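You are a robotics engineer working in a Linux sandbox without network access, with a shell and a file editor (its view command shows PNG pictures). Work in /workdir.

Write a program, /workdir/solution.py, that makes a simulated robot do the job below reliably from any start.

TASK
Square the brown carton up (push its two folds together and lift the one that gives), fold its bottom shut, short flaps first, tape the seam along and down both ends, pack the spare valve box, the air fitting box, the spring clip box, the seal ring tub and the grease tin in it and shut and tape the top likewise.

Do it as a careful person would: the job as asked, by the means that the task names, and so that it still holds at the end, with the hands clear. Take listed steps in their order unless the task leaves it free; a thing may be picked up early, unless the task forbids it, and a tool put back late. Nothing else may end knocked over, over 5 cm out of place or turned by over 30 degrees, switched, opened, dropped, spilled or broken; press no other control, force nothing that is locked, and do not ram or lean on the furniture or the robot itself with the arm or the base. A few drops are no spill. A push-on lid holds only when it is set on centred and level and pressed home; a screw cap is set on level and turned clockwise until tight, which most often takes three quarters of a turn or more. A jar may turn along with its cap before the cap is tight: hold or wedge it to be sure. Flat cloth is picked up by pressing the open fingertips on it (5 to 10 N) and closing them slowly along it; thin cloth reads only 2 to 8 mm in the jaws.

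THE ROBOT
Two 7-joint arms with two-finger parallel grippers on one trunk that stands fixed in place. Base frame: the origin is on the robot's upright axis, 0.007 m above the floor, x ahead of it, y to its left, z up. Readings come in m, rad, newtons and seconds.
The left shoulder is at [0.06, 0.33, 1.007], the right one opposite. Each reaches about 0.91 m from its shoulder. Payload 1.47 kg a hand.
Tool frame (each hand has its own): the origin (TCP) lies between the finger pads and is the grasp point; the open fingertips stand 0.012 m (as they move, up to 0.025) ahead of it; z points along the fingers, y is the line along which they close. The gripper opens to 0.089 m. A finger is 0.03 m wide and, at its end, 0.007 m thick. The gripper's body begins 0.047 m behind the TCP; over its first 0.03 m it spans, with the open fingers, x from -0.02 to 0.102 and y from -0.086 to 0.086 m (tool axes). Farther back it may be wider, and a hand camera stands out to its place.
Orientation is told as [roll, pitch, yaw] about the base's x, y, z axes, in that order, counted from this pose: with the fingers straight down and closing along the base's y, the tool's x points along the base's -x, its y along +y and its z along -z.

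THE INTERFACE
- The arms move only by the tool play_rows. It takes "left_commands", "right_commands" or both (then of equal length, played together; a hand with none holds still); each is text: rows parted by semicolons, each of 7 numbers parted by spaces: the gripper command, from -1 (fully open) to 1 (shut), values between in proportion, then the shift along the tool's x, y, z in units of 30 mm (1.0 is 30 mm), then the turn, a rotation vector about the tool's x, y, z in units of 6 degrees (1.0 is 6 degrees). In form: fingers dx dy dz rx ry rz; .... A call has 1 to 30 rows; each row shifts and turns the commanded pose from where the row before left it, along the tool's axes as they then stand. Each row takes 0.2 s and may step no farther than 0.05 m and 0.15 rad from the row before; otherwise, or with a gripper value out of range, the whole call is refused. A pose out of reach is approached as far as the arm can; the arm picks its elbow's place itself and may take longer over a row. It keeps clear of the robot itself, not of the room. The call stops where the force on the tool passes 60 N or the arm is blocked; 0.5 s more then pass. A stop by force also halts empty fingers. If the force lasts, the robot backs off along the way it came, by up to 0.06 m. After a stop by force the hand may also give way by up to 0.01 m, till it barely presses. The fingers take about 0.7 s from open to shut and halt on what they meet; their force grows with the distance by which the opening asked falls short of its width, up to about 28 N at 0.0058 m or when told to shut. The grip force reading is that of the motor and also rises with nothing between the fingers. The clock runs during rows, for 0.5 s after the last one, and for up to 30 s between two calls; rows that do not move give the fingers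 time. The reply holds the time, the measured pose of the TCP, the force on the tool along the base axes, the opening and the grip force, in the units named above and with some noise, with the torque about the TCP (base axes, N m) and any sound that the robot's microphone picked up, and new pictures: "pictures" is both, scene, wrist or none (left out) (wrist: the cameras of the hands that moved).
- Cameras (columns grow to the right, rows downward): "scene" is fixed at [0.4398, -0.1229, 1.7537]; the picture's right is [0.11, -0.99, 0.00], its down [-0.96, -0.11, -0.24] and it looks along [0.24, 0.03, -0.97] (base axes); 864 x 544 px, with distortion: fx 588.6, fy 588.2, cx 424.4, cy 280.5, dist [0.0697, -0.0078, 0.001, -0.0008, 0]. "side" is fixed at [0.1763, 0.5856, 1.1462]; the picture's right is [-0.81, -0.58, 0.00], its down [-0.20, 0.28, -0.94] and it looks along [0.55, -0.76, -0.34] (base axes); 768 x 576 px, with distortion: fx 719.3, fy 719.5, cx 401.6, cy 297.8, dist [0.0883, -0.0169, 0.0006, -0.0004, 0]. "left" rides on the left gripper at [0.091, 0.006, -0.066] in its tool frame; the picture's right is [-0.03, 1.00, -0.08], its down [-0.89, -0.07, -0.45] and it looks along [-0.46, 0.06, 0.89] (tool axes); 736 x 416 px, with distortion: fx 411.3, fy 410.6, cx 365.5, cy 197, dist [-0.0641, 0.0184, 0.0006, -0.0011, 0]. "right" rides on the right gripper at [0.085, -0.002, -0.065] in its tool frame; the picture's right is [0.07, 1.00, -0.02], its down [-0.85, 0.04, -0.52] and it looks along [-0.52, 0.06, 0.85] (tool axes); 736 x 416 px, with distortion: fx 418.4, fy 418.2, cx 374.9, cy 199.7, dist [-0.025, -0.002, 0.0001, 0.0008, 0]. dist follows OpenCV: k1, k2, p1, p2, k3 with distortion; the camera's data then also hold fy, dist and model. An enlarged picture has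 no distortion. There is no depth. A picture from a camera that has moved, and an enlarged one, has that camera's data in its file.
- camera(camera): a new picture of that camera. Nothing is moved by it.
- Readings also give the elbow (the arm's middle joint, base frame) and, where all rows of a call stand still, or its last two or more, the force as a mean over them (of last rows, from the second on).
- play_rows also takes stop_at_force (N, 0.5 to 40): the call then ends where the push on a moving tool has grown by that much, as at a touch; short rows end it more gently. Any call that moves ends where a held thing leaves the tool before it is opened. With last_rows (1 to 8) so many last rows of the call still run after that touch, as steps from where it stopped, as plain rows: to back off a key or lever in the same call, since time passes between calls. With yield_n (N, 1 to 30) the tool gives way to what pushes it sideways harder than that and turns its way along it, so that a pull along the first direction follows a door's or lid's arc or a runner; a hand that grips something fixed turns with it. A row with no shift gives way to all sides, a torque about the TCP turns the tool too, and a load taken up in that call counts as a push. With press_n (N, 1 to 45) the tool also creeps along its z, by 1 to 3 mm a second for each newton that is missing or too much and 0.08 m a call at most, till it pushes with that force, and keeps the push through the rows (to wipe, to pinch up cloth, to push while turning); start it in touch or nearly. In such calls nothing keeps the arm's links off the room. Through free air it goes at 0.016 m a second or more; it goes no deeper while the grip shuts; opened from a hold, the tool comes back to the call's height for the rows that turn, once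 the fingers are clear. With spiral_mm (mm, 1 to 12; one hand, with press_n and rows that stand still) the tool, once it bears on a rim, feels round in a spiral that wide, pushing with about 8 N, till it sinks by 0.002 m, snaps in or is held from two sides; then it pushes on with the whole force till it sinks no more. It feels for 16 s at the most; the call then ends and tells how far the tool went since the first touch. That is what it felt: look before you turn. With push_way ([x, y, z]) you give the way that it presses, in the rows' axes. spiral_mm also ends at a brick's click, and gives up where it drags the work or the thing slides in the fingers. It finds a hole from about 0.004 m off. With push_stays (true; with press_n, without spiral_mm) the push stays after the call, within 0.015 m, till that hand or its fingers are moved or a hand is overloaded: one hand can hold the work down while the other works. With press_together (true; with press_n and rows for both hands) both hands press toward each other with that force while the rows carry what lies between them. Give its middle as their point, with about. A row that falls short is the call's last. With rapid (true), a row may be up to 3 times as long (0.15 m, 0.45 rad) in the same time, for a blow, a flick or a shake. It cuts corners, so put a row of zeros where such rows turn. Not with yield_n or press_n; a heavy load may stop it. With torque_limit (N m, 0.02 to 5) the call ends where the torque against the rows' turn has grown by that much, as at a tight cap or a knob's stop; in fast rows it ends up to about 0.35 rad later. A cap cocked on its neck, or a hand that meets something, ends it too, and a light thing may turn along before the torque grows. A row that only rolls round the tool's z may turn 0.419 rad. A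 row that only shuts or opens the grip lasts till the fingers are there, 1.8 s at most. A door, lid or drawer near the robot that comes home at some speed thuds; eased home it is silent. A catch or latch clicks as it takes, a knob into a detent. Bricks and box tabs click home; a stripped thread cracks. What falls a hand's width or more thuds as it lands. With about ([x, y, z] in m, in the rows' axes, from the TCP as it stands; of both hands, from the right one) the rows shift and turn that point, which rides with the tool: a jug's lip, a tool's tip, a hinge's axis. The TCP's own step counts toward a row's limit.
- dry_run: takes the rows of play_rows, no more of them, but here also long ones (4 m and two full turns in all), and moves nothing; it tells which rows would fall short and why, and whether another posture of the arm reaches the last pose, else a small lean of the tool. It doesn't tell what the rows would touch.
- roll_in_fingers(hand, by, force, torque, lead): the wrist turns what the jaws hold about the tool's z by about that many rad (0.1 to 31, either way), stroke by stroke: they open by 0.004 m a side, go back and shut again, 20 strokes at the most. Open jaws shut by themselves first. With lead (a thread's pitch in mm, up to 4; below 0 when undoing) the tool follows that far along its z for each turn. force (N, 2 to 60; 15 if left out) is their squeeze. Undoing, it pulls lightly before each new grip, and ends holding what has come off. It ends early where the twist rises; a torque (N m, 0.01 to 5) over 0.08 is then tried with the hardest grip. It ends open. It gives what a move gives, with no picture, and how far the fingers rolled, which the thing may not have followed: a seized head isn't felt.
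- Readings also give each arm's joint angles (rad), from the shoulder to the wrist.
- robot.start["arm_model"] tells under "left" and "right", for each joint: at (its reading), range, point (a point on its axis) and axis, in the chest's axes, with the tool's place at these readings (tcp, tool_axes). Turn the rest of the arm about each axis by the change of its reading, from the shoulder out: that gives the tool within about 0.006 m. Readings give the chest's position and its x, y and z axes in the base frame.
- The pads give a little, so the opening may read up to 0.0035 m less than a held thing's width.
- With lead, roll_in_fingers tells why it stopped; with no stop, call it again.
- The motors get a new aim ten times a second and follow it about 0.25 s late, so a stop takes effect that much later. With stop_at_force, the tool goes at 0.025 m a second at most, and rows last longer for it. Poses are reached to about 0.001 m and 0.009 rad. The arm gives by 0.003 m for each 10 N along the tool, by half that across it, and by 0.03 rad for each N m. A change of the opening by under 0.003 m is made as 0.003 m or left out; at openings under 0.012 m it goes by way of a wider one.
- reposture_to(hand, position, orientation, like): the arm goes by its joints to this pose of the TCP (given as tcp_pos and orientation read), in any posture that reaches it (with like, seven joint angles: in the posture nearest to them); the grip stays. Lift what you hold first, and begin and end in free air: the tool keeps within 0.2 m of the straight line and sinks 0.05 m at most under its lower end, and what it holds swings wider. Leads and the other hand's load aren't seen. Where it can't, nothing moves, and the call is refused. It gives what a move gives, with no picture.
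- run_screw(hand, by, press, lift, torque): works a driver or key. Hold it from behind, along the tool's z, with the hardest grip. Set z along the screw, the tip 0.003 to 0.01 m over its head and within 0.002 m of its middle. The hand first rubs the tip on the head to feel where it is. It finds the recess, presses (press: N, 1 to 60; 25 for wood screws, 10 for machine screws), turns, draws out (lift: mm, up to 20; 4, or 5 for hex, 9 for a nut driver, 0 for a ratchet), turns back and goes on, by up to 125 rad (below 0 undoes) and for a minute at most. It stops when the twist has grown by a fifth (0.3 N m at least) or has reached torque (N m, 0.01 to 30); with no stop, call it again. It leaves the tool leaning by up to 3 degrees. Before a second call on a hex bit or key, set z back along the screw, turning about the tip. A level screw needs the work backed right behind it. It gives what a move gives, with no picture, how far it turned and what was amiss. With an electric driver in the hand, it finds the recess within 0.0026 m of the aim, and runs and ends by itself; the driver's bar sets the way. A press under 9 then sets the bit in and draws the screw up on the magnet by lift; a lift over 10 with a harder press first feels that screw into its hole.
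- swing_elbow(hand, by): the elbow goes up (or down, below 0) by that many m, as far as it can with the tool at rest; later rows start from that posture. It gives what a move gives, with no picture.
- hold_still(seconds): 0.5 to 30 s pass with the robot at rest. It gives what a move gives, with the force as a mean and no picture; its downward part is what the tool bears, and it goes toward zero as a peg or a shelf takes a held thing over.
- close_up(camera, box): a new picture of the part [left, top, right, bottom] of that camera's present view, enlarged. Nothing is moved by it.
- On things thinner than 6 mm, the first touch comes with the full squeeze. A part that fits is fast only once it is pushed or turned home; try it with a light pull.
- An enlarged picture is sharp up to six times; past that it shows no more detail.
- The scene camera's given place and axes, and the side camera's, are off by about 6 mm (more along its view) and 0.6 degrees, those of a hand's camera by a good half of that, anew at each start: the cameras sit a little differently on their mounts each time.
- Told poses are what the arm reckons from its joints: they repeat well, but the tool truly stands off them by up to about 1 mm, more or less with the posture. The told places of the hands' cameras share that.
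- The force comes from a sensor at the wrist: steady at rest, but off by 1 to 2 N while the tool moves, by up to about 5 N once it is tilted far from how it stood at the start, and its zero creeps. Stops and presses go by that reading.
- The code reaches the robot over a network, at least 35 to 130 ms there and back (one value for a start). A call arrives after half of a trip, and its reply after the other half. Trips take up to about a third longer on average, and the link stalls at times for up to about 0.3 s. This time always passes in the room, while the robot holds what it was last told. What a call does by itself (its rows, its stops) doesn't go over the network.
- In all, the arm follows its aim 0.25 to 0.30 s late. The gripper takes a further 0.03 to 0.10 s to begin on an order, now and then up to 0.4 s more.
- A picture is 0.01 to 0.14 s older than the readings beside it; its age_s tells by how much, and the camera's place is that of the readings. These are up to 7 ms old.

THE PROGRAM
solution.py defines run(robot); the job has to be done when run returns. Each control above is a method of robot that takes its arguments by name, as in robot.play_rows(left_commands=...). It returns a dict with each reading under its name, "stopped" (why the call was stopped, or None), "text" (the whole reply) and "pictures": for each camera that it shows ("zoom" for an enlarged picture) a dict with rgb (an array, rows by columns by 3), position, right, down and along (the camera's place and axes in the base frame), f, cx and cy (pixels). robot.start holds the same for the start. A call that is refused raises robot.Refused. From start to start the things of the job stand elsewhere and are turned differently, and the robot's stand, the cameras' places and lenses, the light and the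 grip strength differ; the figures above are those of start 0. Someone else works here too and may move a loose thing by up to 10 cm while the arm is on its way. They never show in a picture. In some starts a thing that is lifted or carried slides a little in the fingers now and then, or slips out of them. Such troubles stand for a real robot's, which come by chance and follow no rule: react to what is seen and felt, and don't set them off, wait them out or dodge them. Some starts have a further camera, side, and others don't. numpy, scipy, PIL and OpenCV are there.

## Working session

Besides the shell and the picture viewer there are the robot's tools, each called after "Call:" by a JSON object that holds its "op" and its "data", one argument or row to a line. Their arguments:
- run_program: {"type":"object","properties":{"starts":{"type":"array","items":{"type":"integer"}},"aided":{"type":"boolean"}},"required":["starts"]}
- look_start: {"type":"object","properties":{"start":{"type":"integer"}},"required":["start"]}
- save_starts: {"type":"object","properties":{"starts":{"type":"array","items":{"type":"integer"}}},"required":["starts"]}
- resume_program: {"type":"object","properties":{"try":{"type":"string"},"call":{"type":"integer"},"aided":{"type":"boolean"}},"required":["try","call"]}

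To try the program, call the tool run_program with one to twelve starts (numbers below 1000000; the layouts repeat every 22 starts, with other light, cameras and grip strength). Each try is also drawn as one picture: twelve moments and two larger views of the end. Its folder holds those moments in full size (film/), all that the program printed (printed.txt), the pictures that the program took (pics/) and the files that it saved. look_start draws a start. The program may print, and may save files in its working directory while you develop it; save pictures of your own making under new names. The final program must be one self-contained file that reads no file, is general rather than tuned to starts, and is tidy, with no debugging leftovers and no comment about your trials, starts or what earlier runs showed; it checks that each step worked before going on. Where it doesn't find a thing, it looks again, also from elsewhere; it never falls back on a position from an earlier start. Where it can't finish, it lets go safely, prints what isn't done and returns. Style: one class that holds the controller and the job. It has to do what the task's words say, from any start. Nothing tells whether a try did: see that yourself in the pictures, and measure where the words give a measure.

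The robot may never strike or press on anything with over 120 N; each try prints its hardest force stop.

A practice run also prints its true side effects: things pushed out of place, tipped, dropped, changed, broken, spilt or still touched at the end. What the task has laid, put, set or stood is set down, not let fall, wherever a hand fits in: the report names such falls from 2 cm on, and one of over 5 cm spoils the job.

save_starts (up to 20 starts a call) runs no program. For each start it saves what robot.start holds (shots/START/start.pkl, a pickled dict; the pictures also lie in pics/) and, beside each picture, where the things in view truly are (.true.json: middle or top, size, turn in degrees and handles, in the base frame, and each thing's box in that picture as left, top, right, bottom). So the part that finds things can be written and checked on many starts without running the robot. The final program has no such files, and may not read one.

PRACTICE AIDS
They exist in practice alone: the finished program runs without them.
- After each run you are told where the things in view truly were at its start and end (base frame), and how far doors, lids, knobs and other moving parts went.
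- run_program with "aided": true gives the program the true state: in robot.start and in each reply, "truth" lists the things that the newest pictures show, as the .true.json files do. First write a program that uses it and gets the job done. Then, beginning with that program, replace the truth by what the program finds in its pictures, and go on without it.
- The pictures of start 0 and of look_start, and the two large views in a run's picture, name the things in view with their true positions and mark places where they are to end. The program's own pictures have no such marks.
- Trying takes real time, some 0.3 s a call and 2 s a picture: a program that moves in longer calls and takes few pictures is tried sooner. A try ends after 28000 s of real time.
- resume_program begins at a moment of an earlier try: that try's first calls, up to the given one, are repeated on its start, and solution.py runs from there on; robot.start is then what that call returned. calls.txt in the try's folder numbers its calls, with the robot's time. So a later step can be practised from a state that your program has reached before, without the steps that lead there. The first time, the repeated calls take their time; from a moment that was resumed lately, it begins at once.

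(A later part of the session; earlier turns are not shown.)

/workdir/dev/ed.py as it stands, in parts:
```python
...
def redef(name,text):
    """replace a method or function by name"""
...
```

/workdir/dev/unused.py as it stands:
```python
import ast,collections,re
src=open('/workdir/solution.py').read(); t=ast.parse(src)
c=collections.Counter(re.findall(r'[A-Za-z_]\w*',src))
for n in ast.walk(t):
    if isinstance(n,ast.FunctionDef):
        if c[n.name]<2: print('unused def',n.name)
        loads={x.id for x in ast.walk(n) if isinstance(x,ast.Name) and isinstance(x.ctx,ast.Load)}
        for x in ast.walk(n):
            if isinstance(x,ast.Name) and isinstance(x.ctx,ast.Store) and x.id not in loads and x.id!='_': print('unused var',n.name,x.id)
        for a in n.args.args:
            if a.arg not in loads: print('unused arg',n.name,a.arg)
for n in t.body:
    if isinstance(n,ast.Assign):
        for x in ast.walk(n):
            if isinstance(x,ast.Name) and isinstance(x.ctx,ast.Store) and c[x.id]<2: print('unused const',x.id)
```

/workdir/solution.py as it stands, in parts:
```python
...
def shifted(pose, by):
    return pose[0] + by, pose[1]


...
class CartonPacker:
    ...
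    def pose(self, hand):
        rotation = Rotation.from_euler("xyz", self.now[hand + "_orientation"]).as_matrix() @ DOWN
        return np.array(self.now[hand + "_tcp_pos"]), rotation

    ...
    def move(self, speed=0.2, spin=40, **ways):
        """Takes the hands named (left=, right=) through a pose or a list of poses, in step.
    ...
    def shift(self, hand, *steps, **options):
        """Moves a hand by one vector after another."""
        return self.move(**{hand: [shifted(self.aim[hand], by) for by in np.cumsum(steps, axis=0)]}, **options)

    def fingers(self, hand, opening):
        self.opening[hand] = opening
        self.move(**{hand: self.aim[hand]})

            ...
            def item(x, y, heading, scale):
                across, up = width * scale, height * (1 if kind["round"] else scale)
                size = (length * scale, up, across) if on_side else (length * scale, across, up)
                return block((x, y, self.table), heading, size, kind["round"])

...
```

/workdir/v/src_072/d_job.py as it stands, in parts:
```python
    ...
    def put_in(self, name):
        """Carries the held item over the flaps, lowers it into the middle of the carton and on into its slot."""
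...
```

```bash
cd /workdir && dev/tr.sh 286 420 073_start210 | cut -c1-190; grep -n "ITEMS = " -A 16 src/a_head.py
```

```text
286 549 look_at_carton:900 right
287 551 fingers:527 l p[520 240 1270] F[-1.1 0.0 0.7] o88.8/0 
288 551 look_for_items:855<pack:1780 left
289 555 T r p[549 -222 1008] F[0.7 0.3 -0.4] o88.8/0 
290 557 back_up_carton:1813 r p[564 -194 839] F[0.2 0.3 0.1] o88.8/0 
291 558 back_up_carton:1814 r p[579 -169 839] F[-0.2 -0.4 0.4] o88.8/0 
292 561 T l p[700 235 913] F[-1.0 0.2 0.6] o88.8/0 
293 561 look_closely:873 left
294 563 pick:1167 l p[700 210 840] F[-1.2 0.4 0.3] o64.0/0 
295 565 pick:1168 l p[700 210 809] F[-1.0 0.4 0.5] o64.0/0 
296 566 fingers:527 l p[699 210 809] F[-1.3 0.4 0.2] o47.6/7 
297 568 pick:1171 l p[700 210 879] F[-0.9 0.4 -1.8] o47.6/7 
298 570 put_in:1827 l p[629 210 1040] F[-1.2 0.2 -2.4] o47.6/8 
299 573 put_in:1829 l p[632 -76 1042] F[-0.8 0.1 -2.4] o47.6/8 
300 576 put_in:1830 l p[594 -57 870] F[-1.1 0.3 -2.5] o47.6/7 
301 580 set_down:1195 l p[594 -58 816] F[-0.7 0.3 -1.4] o47.6/7  TOUCH
302 581 fingers:527 l p[594 -58 816] F[-1.2 0.3 0.5] o55.6/0 
303 582 put_in:1837 l p[593 -57 861] F[-1.0 0.4 0.2] o55.6/0 
304 583 fingers:527 l p[593 -57 861] F[-1.0 0.3 0.3] o0.0/21 
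305 584 sweep:1852 l p[598 -17 850] F[-1.0 -0.1 0.9] o0.0/21 
306 588 sweep:1853 l p[570 -67 826] F[0.5 1.1 0.2] o0.0/21 
307 590 sweep:1855 l p[580 -47 853] F[-0.7 0.3 0.1] o0.0/21 
308 592 put_in:1840 l p[630 -75 1040] F[-0.9 0.4 0.1] o0.0/21 
309 594 T l p[520 241 1271] F[-1.0 0.5 0.5] o0.0/22 
310 595 fingers:527 l p[520 240 1270] F[-0.8 0.5 0.3] o88.8/0 
311 595 look_for_items:855<pack:1780 left
312 597 back_up_carton:1814 r p[578 -170 838] F[-0.3 0.3 0.1] o88.8/0 
313 600 T l p[762 367 899] F[-1.1 0.5 0.2] o88.8/0 
314 600 look_closely:873 left
315 602 pick:1167 l p[769 365 833] F[-0.6 0.5 0.7] o61.6/0 
316 605 pick:1168 l p[769 366 800] F[-0.9 0.3 0.5] o61.6/0 
317 606 fingers:527 l p[769 366 800] F[-0.6 0.4 0.5] o45.6/7 
318 607 pick:1171 l p[769 365 872] F[-0.6 0.4 0.2] o43.2/0 stopped in row 3 (left hand): the held thing left the tool
319 607  scene
320 607  side
321 610 let_go:1894 r p[578 -170 1098] F[-0.1 0.7 -0.5] o88.8/0 
322 612 T r p[520 -470 1270] F[0.2 0.3 -0.3] o88.8/0 
323 615 let_go:1894 l p[768 365 1071] F[-0.8 0.5 0.2] o43.2/0 
324 617 T l p[519 240 1270] F[-0.8 0.4 0.3] o43.2/0 
325 618 fingers:527 l p[520 240 1270] F[-0.7 0.7 0.2] o88.4/0 
326 618 look_for_items:855<pack:1780 left
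327 622 T r p[548 -222 1008] F[0.1 0.6 -0.1] o88.8/0 
328 624 back_up_carton:1813 r p[563 -198 840] F[0.0 0.3 -0.2] o88.8/0 
329 626 back_up_carton:1814 r p[578 -172 840] F[0.1 0.4 -0.1] o88.8/0 
330 628 T l p[755 366 900] F[-0.6 0.9 0.5] o88.4/0 
331 628 look_closely:873 left
332 629 pick:1167 l p[762 365 831] F[-0.6 0.4 -0.1] o61.6/0 
333 631 pick:1168 l p[762 365 800] F[-0.5 0.5 0.4] o61.6/0 
334 632 fingers:527 l p[762 365 799] F[-0.6 0.5 0.4] o45.6/5 
335 633 fingers:527 l p[762 365 799] F[-0.5 0.7 0.4] o49.6/0 
336 634 fingers:527 l p[762 365 799] F[-0.9 0.3 1.0] o45.6/11 
337 636 pick:1171 l p[762 364 870] F[-0.6 0.5 -0.7] o45.6/10 
338 637 put_in:1827 l p[687 364 1040] F[-0.7 0.8 -1.0] o45.6/10 
339 640 put_in:1829 l p[633 -78 1039] F[-0.5 0.7 -1.5] o45.6/10 
340 643 put_in:1830 l p[654 -91 861] F[-0.5 0.3 -1.3] o45.6/10 
341 646 set_down:1195 l p[654 -92 824] F[-0.5 0.8 0.2] o45.6/10  TOUCH
342 647 set_down:1194 l p[658 -82 830] F[-0.6 0.3 -1.5] o45.6/11 
343 648 set_down:1195 l p[658 -82 824] F[-0.5 0.6 -1.4] o45.6/10  TOUCH
344 649 set_down:1194 l p[664 -72 830] F[-0.5 0.6 -1.5] o45.6/11 
345 651 set_down:1195 l p[663 -72 823] F[-0.5 0.6 -1.2] o45.6/10  TOUCH
346 652 fingers:527 l p[664 -73 824] F[-0.6 -1.4 0.4] o53.2/0 
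347 653 put_in:1837 l p[664 -71 868] F[-0.6 0.6 0.1] o53.2/0 
348 654 fingers:527 l p[664 -72 869] F[-0.4 0.6 0.1] o0.0/22 
349 655 sweep:1852 l p[684 -67 846] F[-0.4 0.4 0.4] o0.0/21 
350 657 sweep:1853 l p[684 -67 832] F[-0.1 0.4 0.5] o0.0/20  TOUCH
351 659 sweep:1855 l p[666 -96 850] F[-0.2 0.5 0.1] o0.0/21 
352 661 put_in:1840 l p[630 -78 1040] F[-0.6 0.6 -0.2] o0.0/20 
353 663 T l p[519 240 1270] F[-0.4 0.7 0.2] o0.0/20 
354 665 fingers:527 l p[520 240 1270] F[-0.4 0.6 0.1] o88.8/0 
355 665 look_for_items:855<pack:1780 left
356 667 back_up_carton:1814 r p[578 -170 839] F[0.0 0.5 0.0] o88.8/0 
357 669 T l p[743 276 909] F[-0.5 0.6 0.3] o88.8/0 
358 669 look_closely:873 left
359 671 pick:1167 l p[773 273 842] F[-0.7 0.9 0.9] o65.6/0 
360 673 pick:1168 l p[773 274 809] F[-0.6 0.5 0.6] o65.6/0 
361 674 fingers:527 l p[773 274 809] F[-0.6 0.6 0.4] o50.4/27 
362 676 pick:1171 l p[772 274 880] F[-0.7 0.6 0.6] o50.4/28 
363 678 put_in:1827 l p[695 274 1040] F[-0.5 0.6 0.1] o50.4/28 
364 681 put_in:1829 l p[632 -75 1040] F[-0.1 0.9 -0.2] o50.4/28 
365 684 put_in:1830 l p[622 -65 871] F[-0.4 0.6 -0.2] o50.4/28 
366 686 set_down:1195 l p[621 -65 845] F[-0.8 0.6 1.5] o50.4/28  TOUCH
367 688 set_down:1194 l p[626 -55 851] F[-0.5 0.5 0.0] o50.4/28 
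368 689 set_down:1195 l p[627 -57 844] F[-0.9 0.6 1.3] o50.4/28  TOUCH
369 690 set_down:1194 l p[632 -46 850] F[-0.5 0.7 0.0] o50.4/28 
370 691 set_down:1195 l p[632 -46 844] F[-0.5 0.7 1.2] o50.4/28  TOUCH
371 692 fingers:527 l p[632 -46 844] F[-0.4 0.6 0.7] o58.8/0 
372 694 put_in:1837 l p[632 -46 889] F[-0.4 0.6 0.4] o58.8/0 
373 696 put_in:1840 l p[632 -76 1040] F[-0.4 0.6 0.7] o58.8/0 
374 699 T l p[520 239 1270] F[-0.3 0.8 0.4] o58.8/0 
375 701 fingers:527 l p[520 240 1270] F[-0.5 0.6 0.5] o88.8/0 
376 701 look_for_items:855<pack:1780 left
377 702 back_up_carton:1814 r p[577 -170 838] F[-0.4 0.4 0.1] o88.8/0 
378 705 T l p[582 291 898] F[-0.9 0.1 0.6] o88.8/0 
379 705 look_closely:873 left
380 707 pick:1167 l p[599 270 836] F[-0.4 0.2 0.5] o67.6/0 
381 709 pick:1168 l p[599 270 803] F[-0.5 0.7 0.5] o67.6/0 
382 710 fingers:527 l p[599 270 804] F[-0.8 0.5 2.4] o52.0/5 
383 711 fingers:527 l p[599 270 803] F[-0.7 0.7 0.5] o56.0/0 
384 712 fingers:527 l p[599 270 803] F[-0.6 0.4 0.9] o51.6/11 
385 713 pick:1171 l p[598 271 873] F[-0.5 0.4 -2.3] o51.6/10 
386 715 put_in:1827 l p[538 271 1041] F[-0.6 0.7 -2.4] o51.6/11 
387 718 put_in:1829 l p[632 -76 1040] F[-0.6 0.3 -2.1] o51.6/11 
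388 720 put_in:1830 l p[684 -81 865] F[-0.6 0.4 -1.9] o51.6/10 
389 722 set_down:1195 l p[685 -82 842] F[-0.8 0.3 -1.2] o51.6/10  TOUCH
390 723 set_down:1194 l p[689 -72 848] F[-0.8 0.5 -2.1] o51.6/11 
391 725 set_down:1195 l p[690 -72 842] F[-0.6 0.8 -1.0] o51.6/11  TOUCH
392 726 set_down:1194 l p[695 -62 848] F[-0.6 0.6 -2.4] o51.6/10 
393 727 set_down:1195 l p[695 -62 841] F[-0.5 0.4 -1.2] o51.6/11  TOUCH
394 729 fingers:527 l p[695 -63 842] F[-1.0 -1.0 1.5] o59.6/0 
395 730 put_in:1837 l p[695 -63 885] F[-0.6 0.7 0.4] o59.6/0 
396 733 put_in:1840 l p[631 -78 1040] F[-1.0 0.7 0.6] o59.6/0 
397 734 T l p[520 241 1270] F[-0.6 0.8 0.6] o59.6/0 
398 736 fingers:527 l p[520 240 1270] F[-0.5 0.5 0.6] o88.4/0 
399 736 look_for_items:855<pack:1780 left
400 737 back_up_carton:1814 r p[578 -170 839] F[-0.1 0.4 -0.2] o88.8/0 
401 739 T l p[692 337 903] F[-0.6 0.7 0.5] o88.4/0 
402 739 look_closely:873 left
403 741 pick:1167 l p[674 335 834] F[-0.6 0.6 0.7] o64.8/0 
404 743 pick:1168 l p[674 335 801] F[-0.5 0.6 0.3] o64.4/0 
405 744 fingers:527 l p[674 335 801] F[-0.6 0.7 0.6] o49.6/28 
406 745 pick:1171 l p[675 335 873] F[-1.0 0.6 -0.2] o49.6/28 
407 747 put_in:1827 l p[607 335 1041] F[-0.6 0.8 -0.2] o49.6/28 
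408 750 put_in:1829 l p[632 -78 1042] F[-0.8 0.7 -0.6] o49.6/28 
409 753 put_in:1830 l p[576 -30 865] F[-0.7 0.7 -0.1] o49.6/28 
410 756 set_down:1195 l p[576 -31 809] F[-0.6 0.3 0.9] o49.6/27  TOUCH
411 757 fingers:527 l p[575 -31 809] F[-0.8 0.6 0.3] o58.4/0 
412 758 put_in:1837 l p[575 -31 853] F[-0.8 0.8 0.1] o58.4/0 
413 761 put_in:1840 l p[631 -78 1039] F[-0.6 0.6 0.3] o58.4/0 
414 763 leave_carton:1818<pack:1782 r p[548 -222 1009] F[0.0 0.5 -0.1] o88.8/0 
415 765 T l p[520 241 1270] F[-0.9 0.8 0.7] o58.4/0 
416 769 T r p[579 -118 1286] F[-0.2 0.3 -0.3] o88.8/0 
417 769 look_at_carton:900<pack:1783 right
418 772 T r p[718 -135 1016] F[0.0 0.4 -0.2] o88.8/0 
419 773 fingers:527 r p[718 -135 1017] F[0.1 0.4 -0.2] o88.8/0 
420 775 T l p[473 -34 1006] F[-0.8 0.8 0.5] o58.4/0 
64:ITEMS = {
65-    "spare valve box": dict(size=(0.095, 0.046, 0.038), round=False, colour=BLUE,
66-                            slot=(0.059, -0.002), turn=0, pitch=4, lead=0.018, sweep=(0.059, -2)),
67-    "spring clip box": dict(size=(0.080, 0.044, 0.030), round=False, colour=GREEN,
68-                            slot=(-0.047, -0.002), turn=0, pitch=18, lead=-0.018, sweep=(-0.049, 22)),
69-    TUB: dict(size=(0.050, 0.050, 0.040), round=True, colour=None,
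70-              slot=(0.011, 0.007), turn=47, pitch=19, lead=0, sweep=None),
71-    "air fitting box": dict(size=(0.075, 0.050, 0.034), round=False, colour=YELLOW,
72-                            slot=(-0.064, 0.032), turn=34, pitch=30, lead=-0.012, sweep=None),
73-    "grease tin": dict(size=(0.052, 0.052, 0.032), round=True, colour=RED,
74-                       slot=(0.074, 0.015), turn=-33, pitch=-14, lead=0, sweep=None),
75-}
76-
77-
78-def unit(vector):
79-    return np.asarray(vector, float) / np.linalg.norm(vector)
80-
```

```bash
cd /workdir && ls runs/073_start210/*.pkl | sed 's/.*p0//;s/.pkl//' | tr '\n' ' '; cat dev/pp.py
```

```text
004 006 008 010 012 014 016 018 020 022 024 026 028 030 032 034 036 037 039 041 046 049 051 062 064 075 077 088 090 091 093 105 107 109 124 126 141 143 156 166 188 190 192 196 200 238 241 244 247 257 276 286 288 293 311 314 319 320 326 331 355 358 376 379 399 402 417 439 441 443 447 451 498 501 504 506 """pp.py run cols width call... : montage of the pictures of these calls"""
import sys,pickle,glob,cv2,numpy as np
def getp(f):
    d=pickle.load(open(f,'rb')); d['pic']['rgb']=cv2.imdecode(d['pic']['rgb'],1); d['file']=f; return d
def montage(ims,cols,w,out='/workdir/v/a.png'):
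    ims=[cv2.resize(i,(w,int(i.shape[0]*w/i.shape[1])),interpolation=cv2.INTER_AREA) for i in ims]; h=max(i.shape[0] for i in ims)
    M=np.zeros((h*((len(ims)+cols-1)//cols),w*cols,3),np.uint8)
    for k,i in enumerate(ims): M[k//cols*h:k//cols*h+i.shape[0],k%cols*w:k%cols*w+w]=i if i.ndim==3 else i[...,None]
    cv2.imwrite(out,M[:,:,::-1])
if __name__=='__main__':
    fs=[f for d in sorted(glob.glob('/workdir/runs/%s*'%sys.argv[1])) for f in sorted(glob.glob(d+'/p[0-9]*.pkl'))]; ims=[]
    for f in fs:
        if any((a.isdigit() and int(a)==int(f[-8:-4])) or (not a.isdigit() and a in pickle.load(open(f,'rb'))['where']) for a in sys.argv[4:]):
            im=getp(f)['pic']['rgb']; cv2.putText(im,f.split('/')[-2][9:]+':'+f[-8:-4],(5,25),0,.8,(0,0,255),2); ims.append(im)
    montage(ims,int(sys.argv[2]),int(sys.argv[3]))
```

```bash
cd /workdir && python3 dev/pp.py 073_start210 2 736 286 417 355 399
```

```text
(no output)
```

View /workdir/v/a.png

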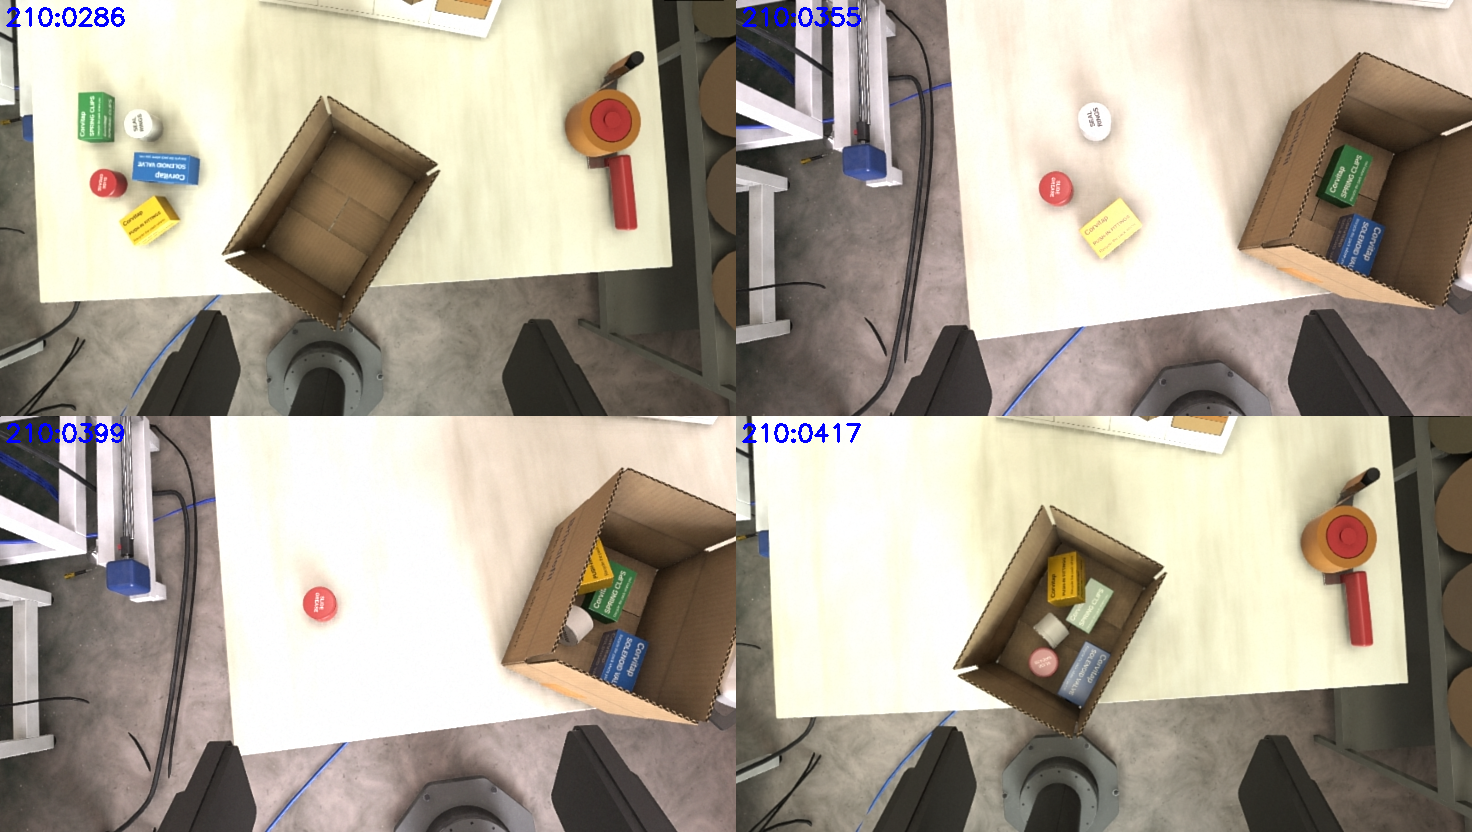

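```bash
cd /workdir && sed -n '/    def pick(/,/    # ----/p' src/d_job.py | head -75; grep -h "set_down:1194\|set_down:119[0-9]<put_in" runs/073*/trace.txt | head -0; for r in 066 067 073; do for d in runs/${r}*; do n=$(grep -c "set_down:[0-9]*<put_in.* l p" $d/trace.txt); m=$(grep "set_down:[0-9]*<put_in" $d/trace.txt | grep -v fingers | wc -l); echo -n "${d#*start}:$m "; done; echo; done
```

```text
    def pick(self, name, heading, pitch, lead=0):
        """Lifts an item with the left hand, unless it is no longer where it was; returns whether it did."""
        if not self.look_closely("left", name, self.grip_pose(self.items[name], heading, pitch)):
            return False
        item = self.items[name]
        if not item["round"]:
            heading += wrap(2 * (item["heading"] - heading)) / 2
        pose = self.grip_pose(item, heading, pitch, lead)
        self.opening["left"] = max(item["size"][1:]) + 0.016
        self.move(left=[shifted(pose, 0.055 * Z), shifted(pose, 0.032 * Z)], speed=0.12)
        if self.move(left=pose, stop_at_force=5):
            raise RuntimeError(f"the fingers do not get round the {name}")
        self.grip(item)
        self.move(left=shifted(pose, 0.07 * Z), speed=0.12)
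        return True

    def grip(self, item):
        """Closes the left fingers on an item; on a box no harder than it takes, since its card would crush.

        A box may lie on either of its long faces, so its larger width is tried first.
        """
        widths = [item["size"][1]] if item["round"] else sorted(item["size"][1:], reverse=True)
        squeezes = [widths[0] - 0.02] if item["round"] else (0.0026, 0.0038, 0.005, 0.0062)
        for width, squeeze in itertools.product(widths, squeezes):
            self.fingers("left", width - squeeze)
            if self.now["left_finger_force"] > 5.5:
                self.holding["left"] = True
                item["size"][1:] = self.now["left_opening"] + 0.001, item["size"][1:].sum() - width
                return
            self.fingers("left", width + 0.004)
        raise RuntimeError("an item was not felt between the fingers")

    def set_down(self, item, pose, dodge):
        """Lowers the held item to a pose and lets go; if it meets something on the way, it dodges by a vector."""
        for dodges in range(3):
            if dodges:
                self.shift("left", 0.006 * Z, dodge, speed=0.04)
            self.move(left=shifted(pose, dodges * dodge - 0.008 * Z), stop_at_force=3)
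            if self.pose("left")[0][2] - pose[0][2] < 0.014:
                break
        self.holding["left"] = False
        self.fingers("left", item["size"][1] + 0.007)

    def park(self, name, parked, pitch):
        parked["size"] = self.items[name]["size"]
        pose = self.grip_pose(parked, parked["heading"], pitch)
        self.move(left=[self.halfway(shifted(pose, 0.07 * Z)), shifted(pose, 0.07 * Z), shifted(pose, 0.03 * Z)])
        self.set_down(parked, pose, -0.025 * Y)
        self.shift("left", 0.1 * Z)
        self.items[name] = parked

    def halfway(self, pose):
        """A pose halfway to another, by which the left hand turns the way that its wrist allows."""
        position, rotation = self.aim["left"]
        bearing = self.bearing("left", position)
        here, there = (wrap(heading_of(axes[:, 0]) - bearing) for axes in (rotation, pose[1]))
        return (position + pose[0]) / 2, turn(Z, (there - here) / 2) @ rotation

    # --------------------------------------------------------------------------------------------- squaring it up
179:5 181:5 182:5 186:7 187:5 188:5 189:5 190:5 191:5 192:5 193:5 194:5 
195:5 196:5 197:5 198:5 199:5 200:5 201:9 202:5 203:5 204:5 205:5 206:0 
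207:5 208:5 209:9 210:17 211:5 212:5 213:5 214:5 215:5 216:5 217:5 218:5 
```

```bash
cd /workdir && for d in 066_start186 067_start201 073_start209; do grep "set_down:[0-9]*<put_in\|sweep:.*TOUCH" runs/$d/trace.txt | grep -v fingers | sed 's/ q\[[^]]*\]//; s/<pack_item:[0-9]*//' | cut -c1-150; grep "table 0" runs/$d/log.txt | head -1|cut -c1-20; done; for r in 060 062 063; do for d in runs/${r}*; do m=$(grep "set_down:[0-9]*<put_in" $d/trace.txt | grep -v fingers | wc -l); echo -n "${d#*start}:$m "; done; echo; done; grep -n "def grip_pose" -A 14 src/d_job.py; grep -n "HALF_WIDTH\b.*=\|HALF_LENGTH.*=" src/a_head.py
```

```text
334 660 set_down:1181<put_in:1786 l p[614 -31 814] F[-1.0 0.8 1.1] o49.2/8  TOUCH
339 669 sweep:1807<put_in:1793 l p[590 -36 829] F[0.1 1.1 1.0] o0.0/20  TOUCH
355 701 set_down:1181<put_in:1786 l p[668 -64 810] F[-0.7 0.4 -0.4] o47.2/8  TOUCH
376 742 set_down:1181<put_in:1786 l p[639 -40 811] F[-0.8 0.7 1.1] o52.4/28  TOUCH
395 774 set_down:1181<put_in:1786 l p[702 -56 809] F[-0.3 0.6 0.7] o53.6/11  TOUCH
412 805 set_down:1181<put_in:1786 l p[595 -1 826] F[-0.3 1.2 1.1] o52.8/28  TOUCH
413 806 set_down:1180<put_in:1786 l p[600 6 832] F[-0.7 0.6 -0.1] o52.8/28 
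414 809 set_down:1181<put_in:1786 l p[599 6 805] F[-1.1 0.9 1.1] o52.8/27  TOUCH
  44 table 0.7628 [ 
348 648 set_down:1194<put_in:1807 l p[608 -34 814] F[0.2 0.0 -1.8] o43.9/11  TOUCH
369 685 set_down:1194<put_in:1807 l p[666 -66 804] F[0.4 0.2 0.2] o41.9/10  TOUCH
390 725 set_down:1194<put_in:1807 l p[636 -42 814] F[0.5 0.6 0.5] o50.8/28  TOUCH
407 752 set_down:1194<put_in:1807 l p[699 -57 823] F[0.3 0.7 -1.4] o48.1/10  TOUCH
408 753 set_down:1193<put_in:1807 l p[705 -48 829] F[0.5 0.3 -2.1] o48.1/11 
409 755 set_down:1194<put_in:1807 l p[704 -48 823] F[0.2 0.5 -1.1] o48.1/10  TOUCH
410 756 set_down:1193<put_in:1807 l p[710 -38 829] F[0.4 0.1 -2.0] o48.1/10 
411 757 set_down:1194<put_in:1807 l p[710 -38 823] F[0.8 0.8 -1.2] o48.1/10  TOUCH
446 813 set_down:1194<put_in:1807 l p[589 -5 808] F[-0.3 0.6 0.8] o48.1/28  TOUCH
  46 table 0.7658 [ 
348 690 set_down:1195<put_in:1831 l p[582 -70 823] F[-0.2 0.0 -2.1] o47.6/10  TOUCH
369 727 set_down:1195<put_in:1831 l p[640 -104 806] F[0.4 -0.2 0.0] o45.9/8  TOUCH
390 767 set_down:1195<put_in:1831 l p[610 -78 819] F[-0.2 -0.3 -0.4] o50.1/28  TOUCH
407 796 set_down:1195<put_in:1831 l p[672 -95 824] F[-0.1 -0.5 -1.7] o52.1/8  TOUCH
408 797 set_down:1194<put_in:1831 l p[678 -85 831] F[-0.1 -0.7 -2.3] o52.1/8 
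409 798 set_down:1195<put_in:1831 l p[678 -85 824] F[-0.3 -0.8 -1.9] o52.1/8  TOUCH
410 799 set_down:1194<put_in:1831 l p[684 -75 830] F[0.0 -0.8 -2.2] o52.1/8 
411 801 set_down:1195<put_in:1831 l p[684 -76 824] F[-0.5 -0.8 -2.0] o52.1/8  TOUCH
428 833 set_down:1195<put_in:1831 l p[565 -42 809] F[0.5 -0.5 0.5] o49.3/28  TOUCH
  44 table 0.7643 [ 
152:5 153:5 154:5 155:5 156:5 157:0 158:5 159:5 160:5 161:5 162:5 163:5 
164:5 165:5 166:19 167:5 168:5 169:5 170:0 171:5 172:5 173:5 174:0 175:5 
170:5 174:5 176:5 177:5 178:5 179:0 180:5 181:0 182:4 183:5 184:5 185:5 
61:    def grip_pose(item, heading, pitch, lead=0):
62-        point = item["foot"] + lead * level(heading) + (item["size"][2] - 0.008) * Z
63-        return placed(point, tool(heading, pitch), np.array([0, 0, 0.012]))
64-
65-    @staticmethod
66-    def room_for_hand(pose, item, obstacles):
67-        points = hand_points(pose, item["size"][1] + 0.016)
68-        return min([distance_to(thing, points).min() for thing in obstacles], default=1)
69-
70-    def plan_grip(self, item, obstacles, pitches, lead=0, least_room=0.002):
71-        """The heading and pitch from which the left hand takes an item best, or None."""
72-        bearing = self.bearing("left", item["foot"])
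73-        headings = bearing + np.arange(-90, 91, 15) if item["round"] else item["heading"] + np.array([0, 180])
74-        choices = []
75-        for heading, pitch in itertools.product(headings, pitches):
34:HALF_LENGTH, HALF_WIDTH, BOARD, FLAP = 0.12, 0.085, 0.0036, 0.086
42:GUN_HALF_WIDTH = 0.029
```

```bash
cd /workdir && grep "set_down:[0-9]*<put_in\|sweep:.*TOUCH" runs/062_start166/trace.txt | grep -v fingers | sed 's/ q\[[^]]*\]//; s/<pack_item:[0-9]*//' | cut -c1-110 | grep TOUCH; cat dev/ed.py
```

```text
299 570 set_down:1089<put_in:1692 l p[595 -55 816] F[-0.5 0.2 -4.3] o47.5/8  TOUCH
351 648 set_down:1089<put_in:1692 l p[654 -88 822] F[-1.0 -0.2 -1.6] o45.5/7  TOUCH
353 651 set_down:1089<put_in:1692 l p[658 -79 822] F[-2.2 0.0 -1.1] o45.5/7  TOUCH
355 653 set_down:1089<put_in:1692 l p[664 -69 821] F[-1.5 -0.5 -1.8] o45.5/7  TOUCH
360 659 sweep:1713<put_in:1699 l p[684 -65 832] F[-1.3 0.2 0.5] o0.0/23  TOUCH
376 687 set_down:1089<put_in:1692 l p[621 -64 844] F[-1.4 0.7 0.0] o50.4/25  TOUCH
378 689 set_down:1089<put_in:1692 l p[626 -54 844] F[-0.7 0.2 0.1] o50.4/25  TOUCH
380 692 set_down:1089<put_in:1692 l p[632 -44 845] F[-0.9 0.7 0.1] o50.4/25  TOUCH
399 723 set_down:1089<put_in:1692 l p[686 -80 842] F[-1.5 0.7 -3.4] o51.7/11  TOUCH
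401 725 set_down:1089<put_in:1692 l p[690 -70 842] F[-1.6 0.9 -3.4] o51.7/11  TOUCH
403 727 set_down:1089<put_in:1692 l p[696 -60 842] F[-1.3 0.4 -3.4] o51.7/11  TOUCH
420 755 set_down:1089<put_in:1692 l p[578 -28 847] F[0.5 0.1 -2.0] o49.7/28  TOUCH
422 759 set_down:1089<put_in:1692 l p[582 -17 809] F[0.5 0.1 -0.8] o49.7/28  TOUCH
import glob
def rep(a,b,n=1):
    hit=0
    for f in sorted(glob.glob('/workdir/src/*.py'))+['/workdir/dev/shim.py','/workdir/dev/mock2.py']:
        s=open(f).read()
        if a in s: hit+=s.count(a); open(f,'w').write(s.replace(a,b))
    if hit!=n: print('!!',hit,'hits for',a[:70])
def redef(name,text):
    """replace a method or function by name"""
    import re
    for f in sorted(glob.glob('/workdir/src/*.py')):
        s=open(f).read(); m=re.search(r'^( *)def %s\('%name,s,re.M)
        if m and len(m.group(1))<=4:
            e=re.compile(r'\n\n+(?= {0,%d}\S)'%len(m.group(1))).search(s,m.end())
            end=e.start() if e else len(s.rstrip('\n'))
            new=s[:m.start()]+text.strip('\n')+s[end:] if text.strip() else s[:m.start()].rstrip('\n')+s[end:]
            open(f,'w').write(new); return
    print('!! no def',name)
```

```bash
cd /workdir && python3 - <<'E'
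import sys; sys.path.insert(0,'dev')
from ed import *
redef('set_down','''
    def set_down(self, item, pose, dodge):
        """Lowers the held item to a pose and lets go; if it meets something on the way, it dodges by a vector.

        Where dodging does not help, the item only hangs askew in the fingers, and goes to its own place after all.
        """
        dodged = 0
        for dodges in (0, 1, 2, 0):
            if dodges != dodged:
                self.shift("left", 0.006 * Z, (dodges - dodged) * dodge, speed=0.04)
                dodged = dodges
            self.move(left=shifted(pose, dodges * dodge - 0.008 * Z), stop_at_force=3)
            if self.pose("left")[0][2] - pose[0][2] < 0.014:
                break
        self.holding["left"] = False
        self.fingers("left", item["size"][1] + 0.007)
''')
E
python3 dev/build.py final; awk 'length>120' solution.py; python3 dev/unused.py; wc solution.py; cat src/e_run.py; grep -n "dbg\|truth\|open(\|pickle\|import " solution.py
```

```text
unused def run
unused def __init__
  1917  11918 103129 solution.py


def run(robot):
    CartonPacker(robot).do_job()
6:import itertools
8:import cv2
9:import numpy as np
10:from scipy.optimize import least_squares
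11:from scipy.spatial import KDTree
12:from scipy.spatial.transform import Rotation
```

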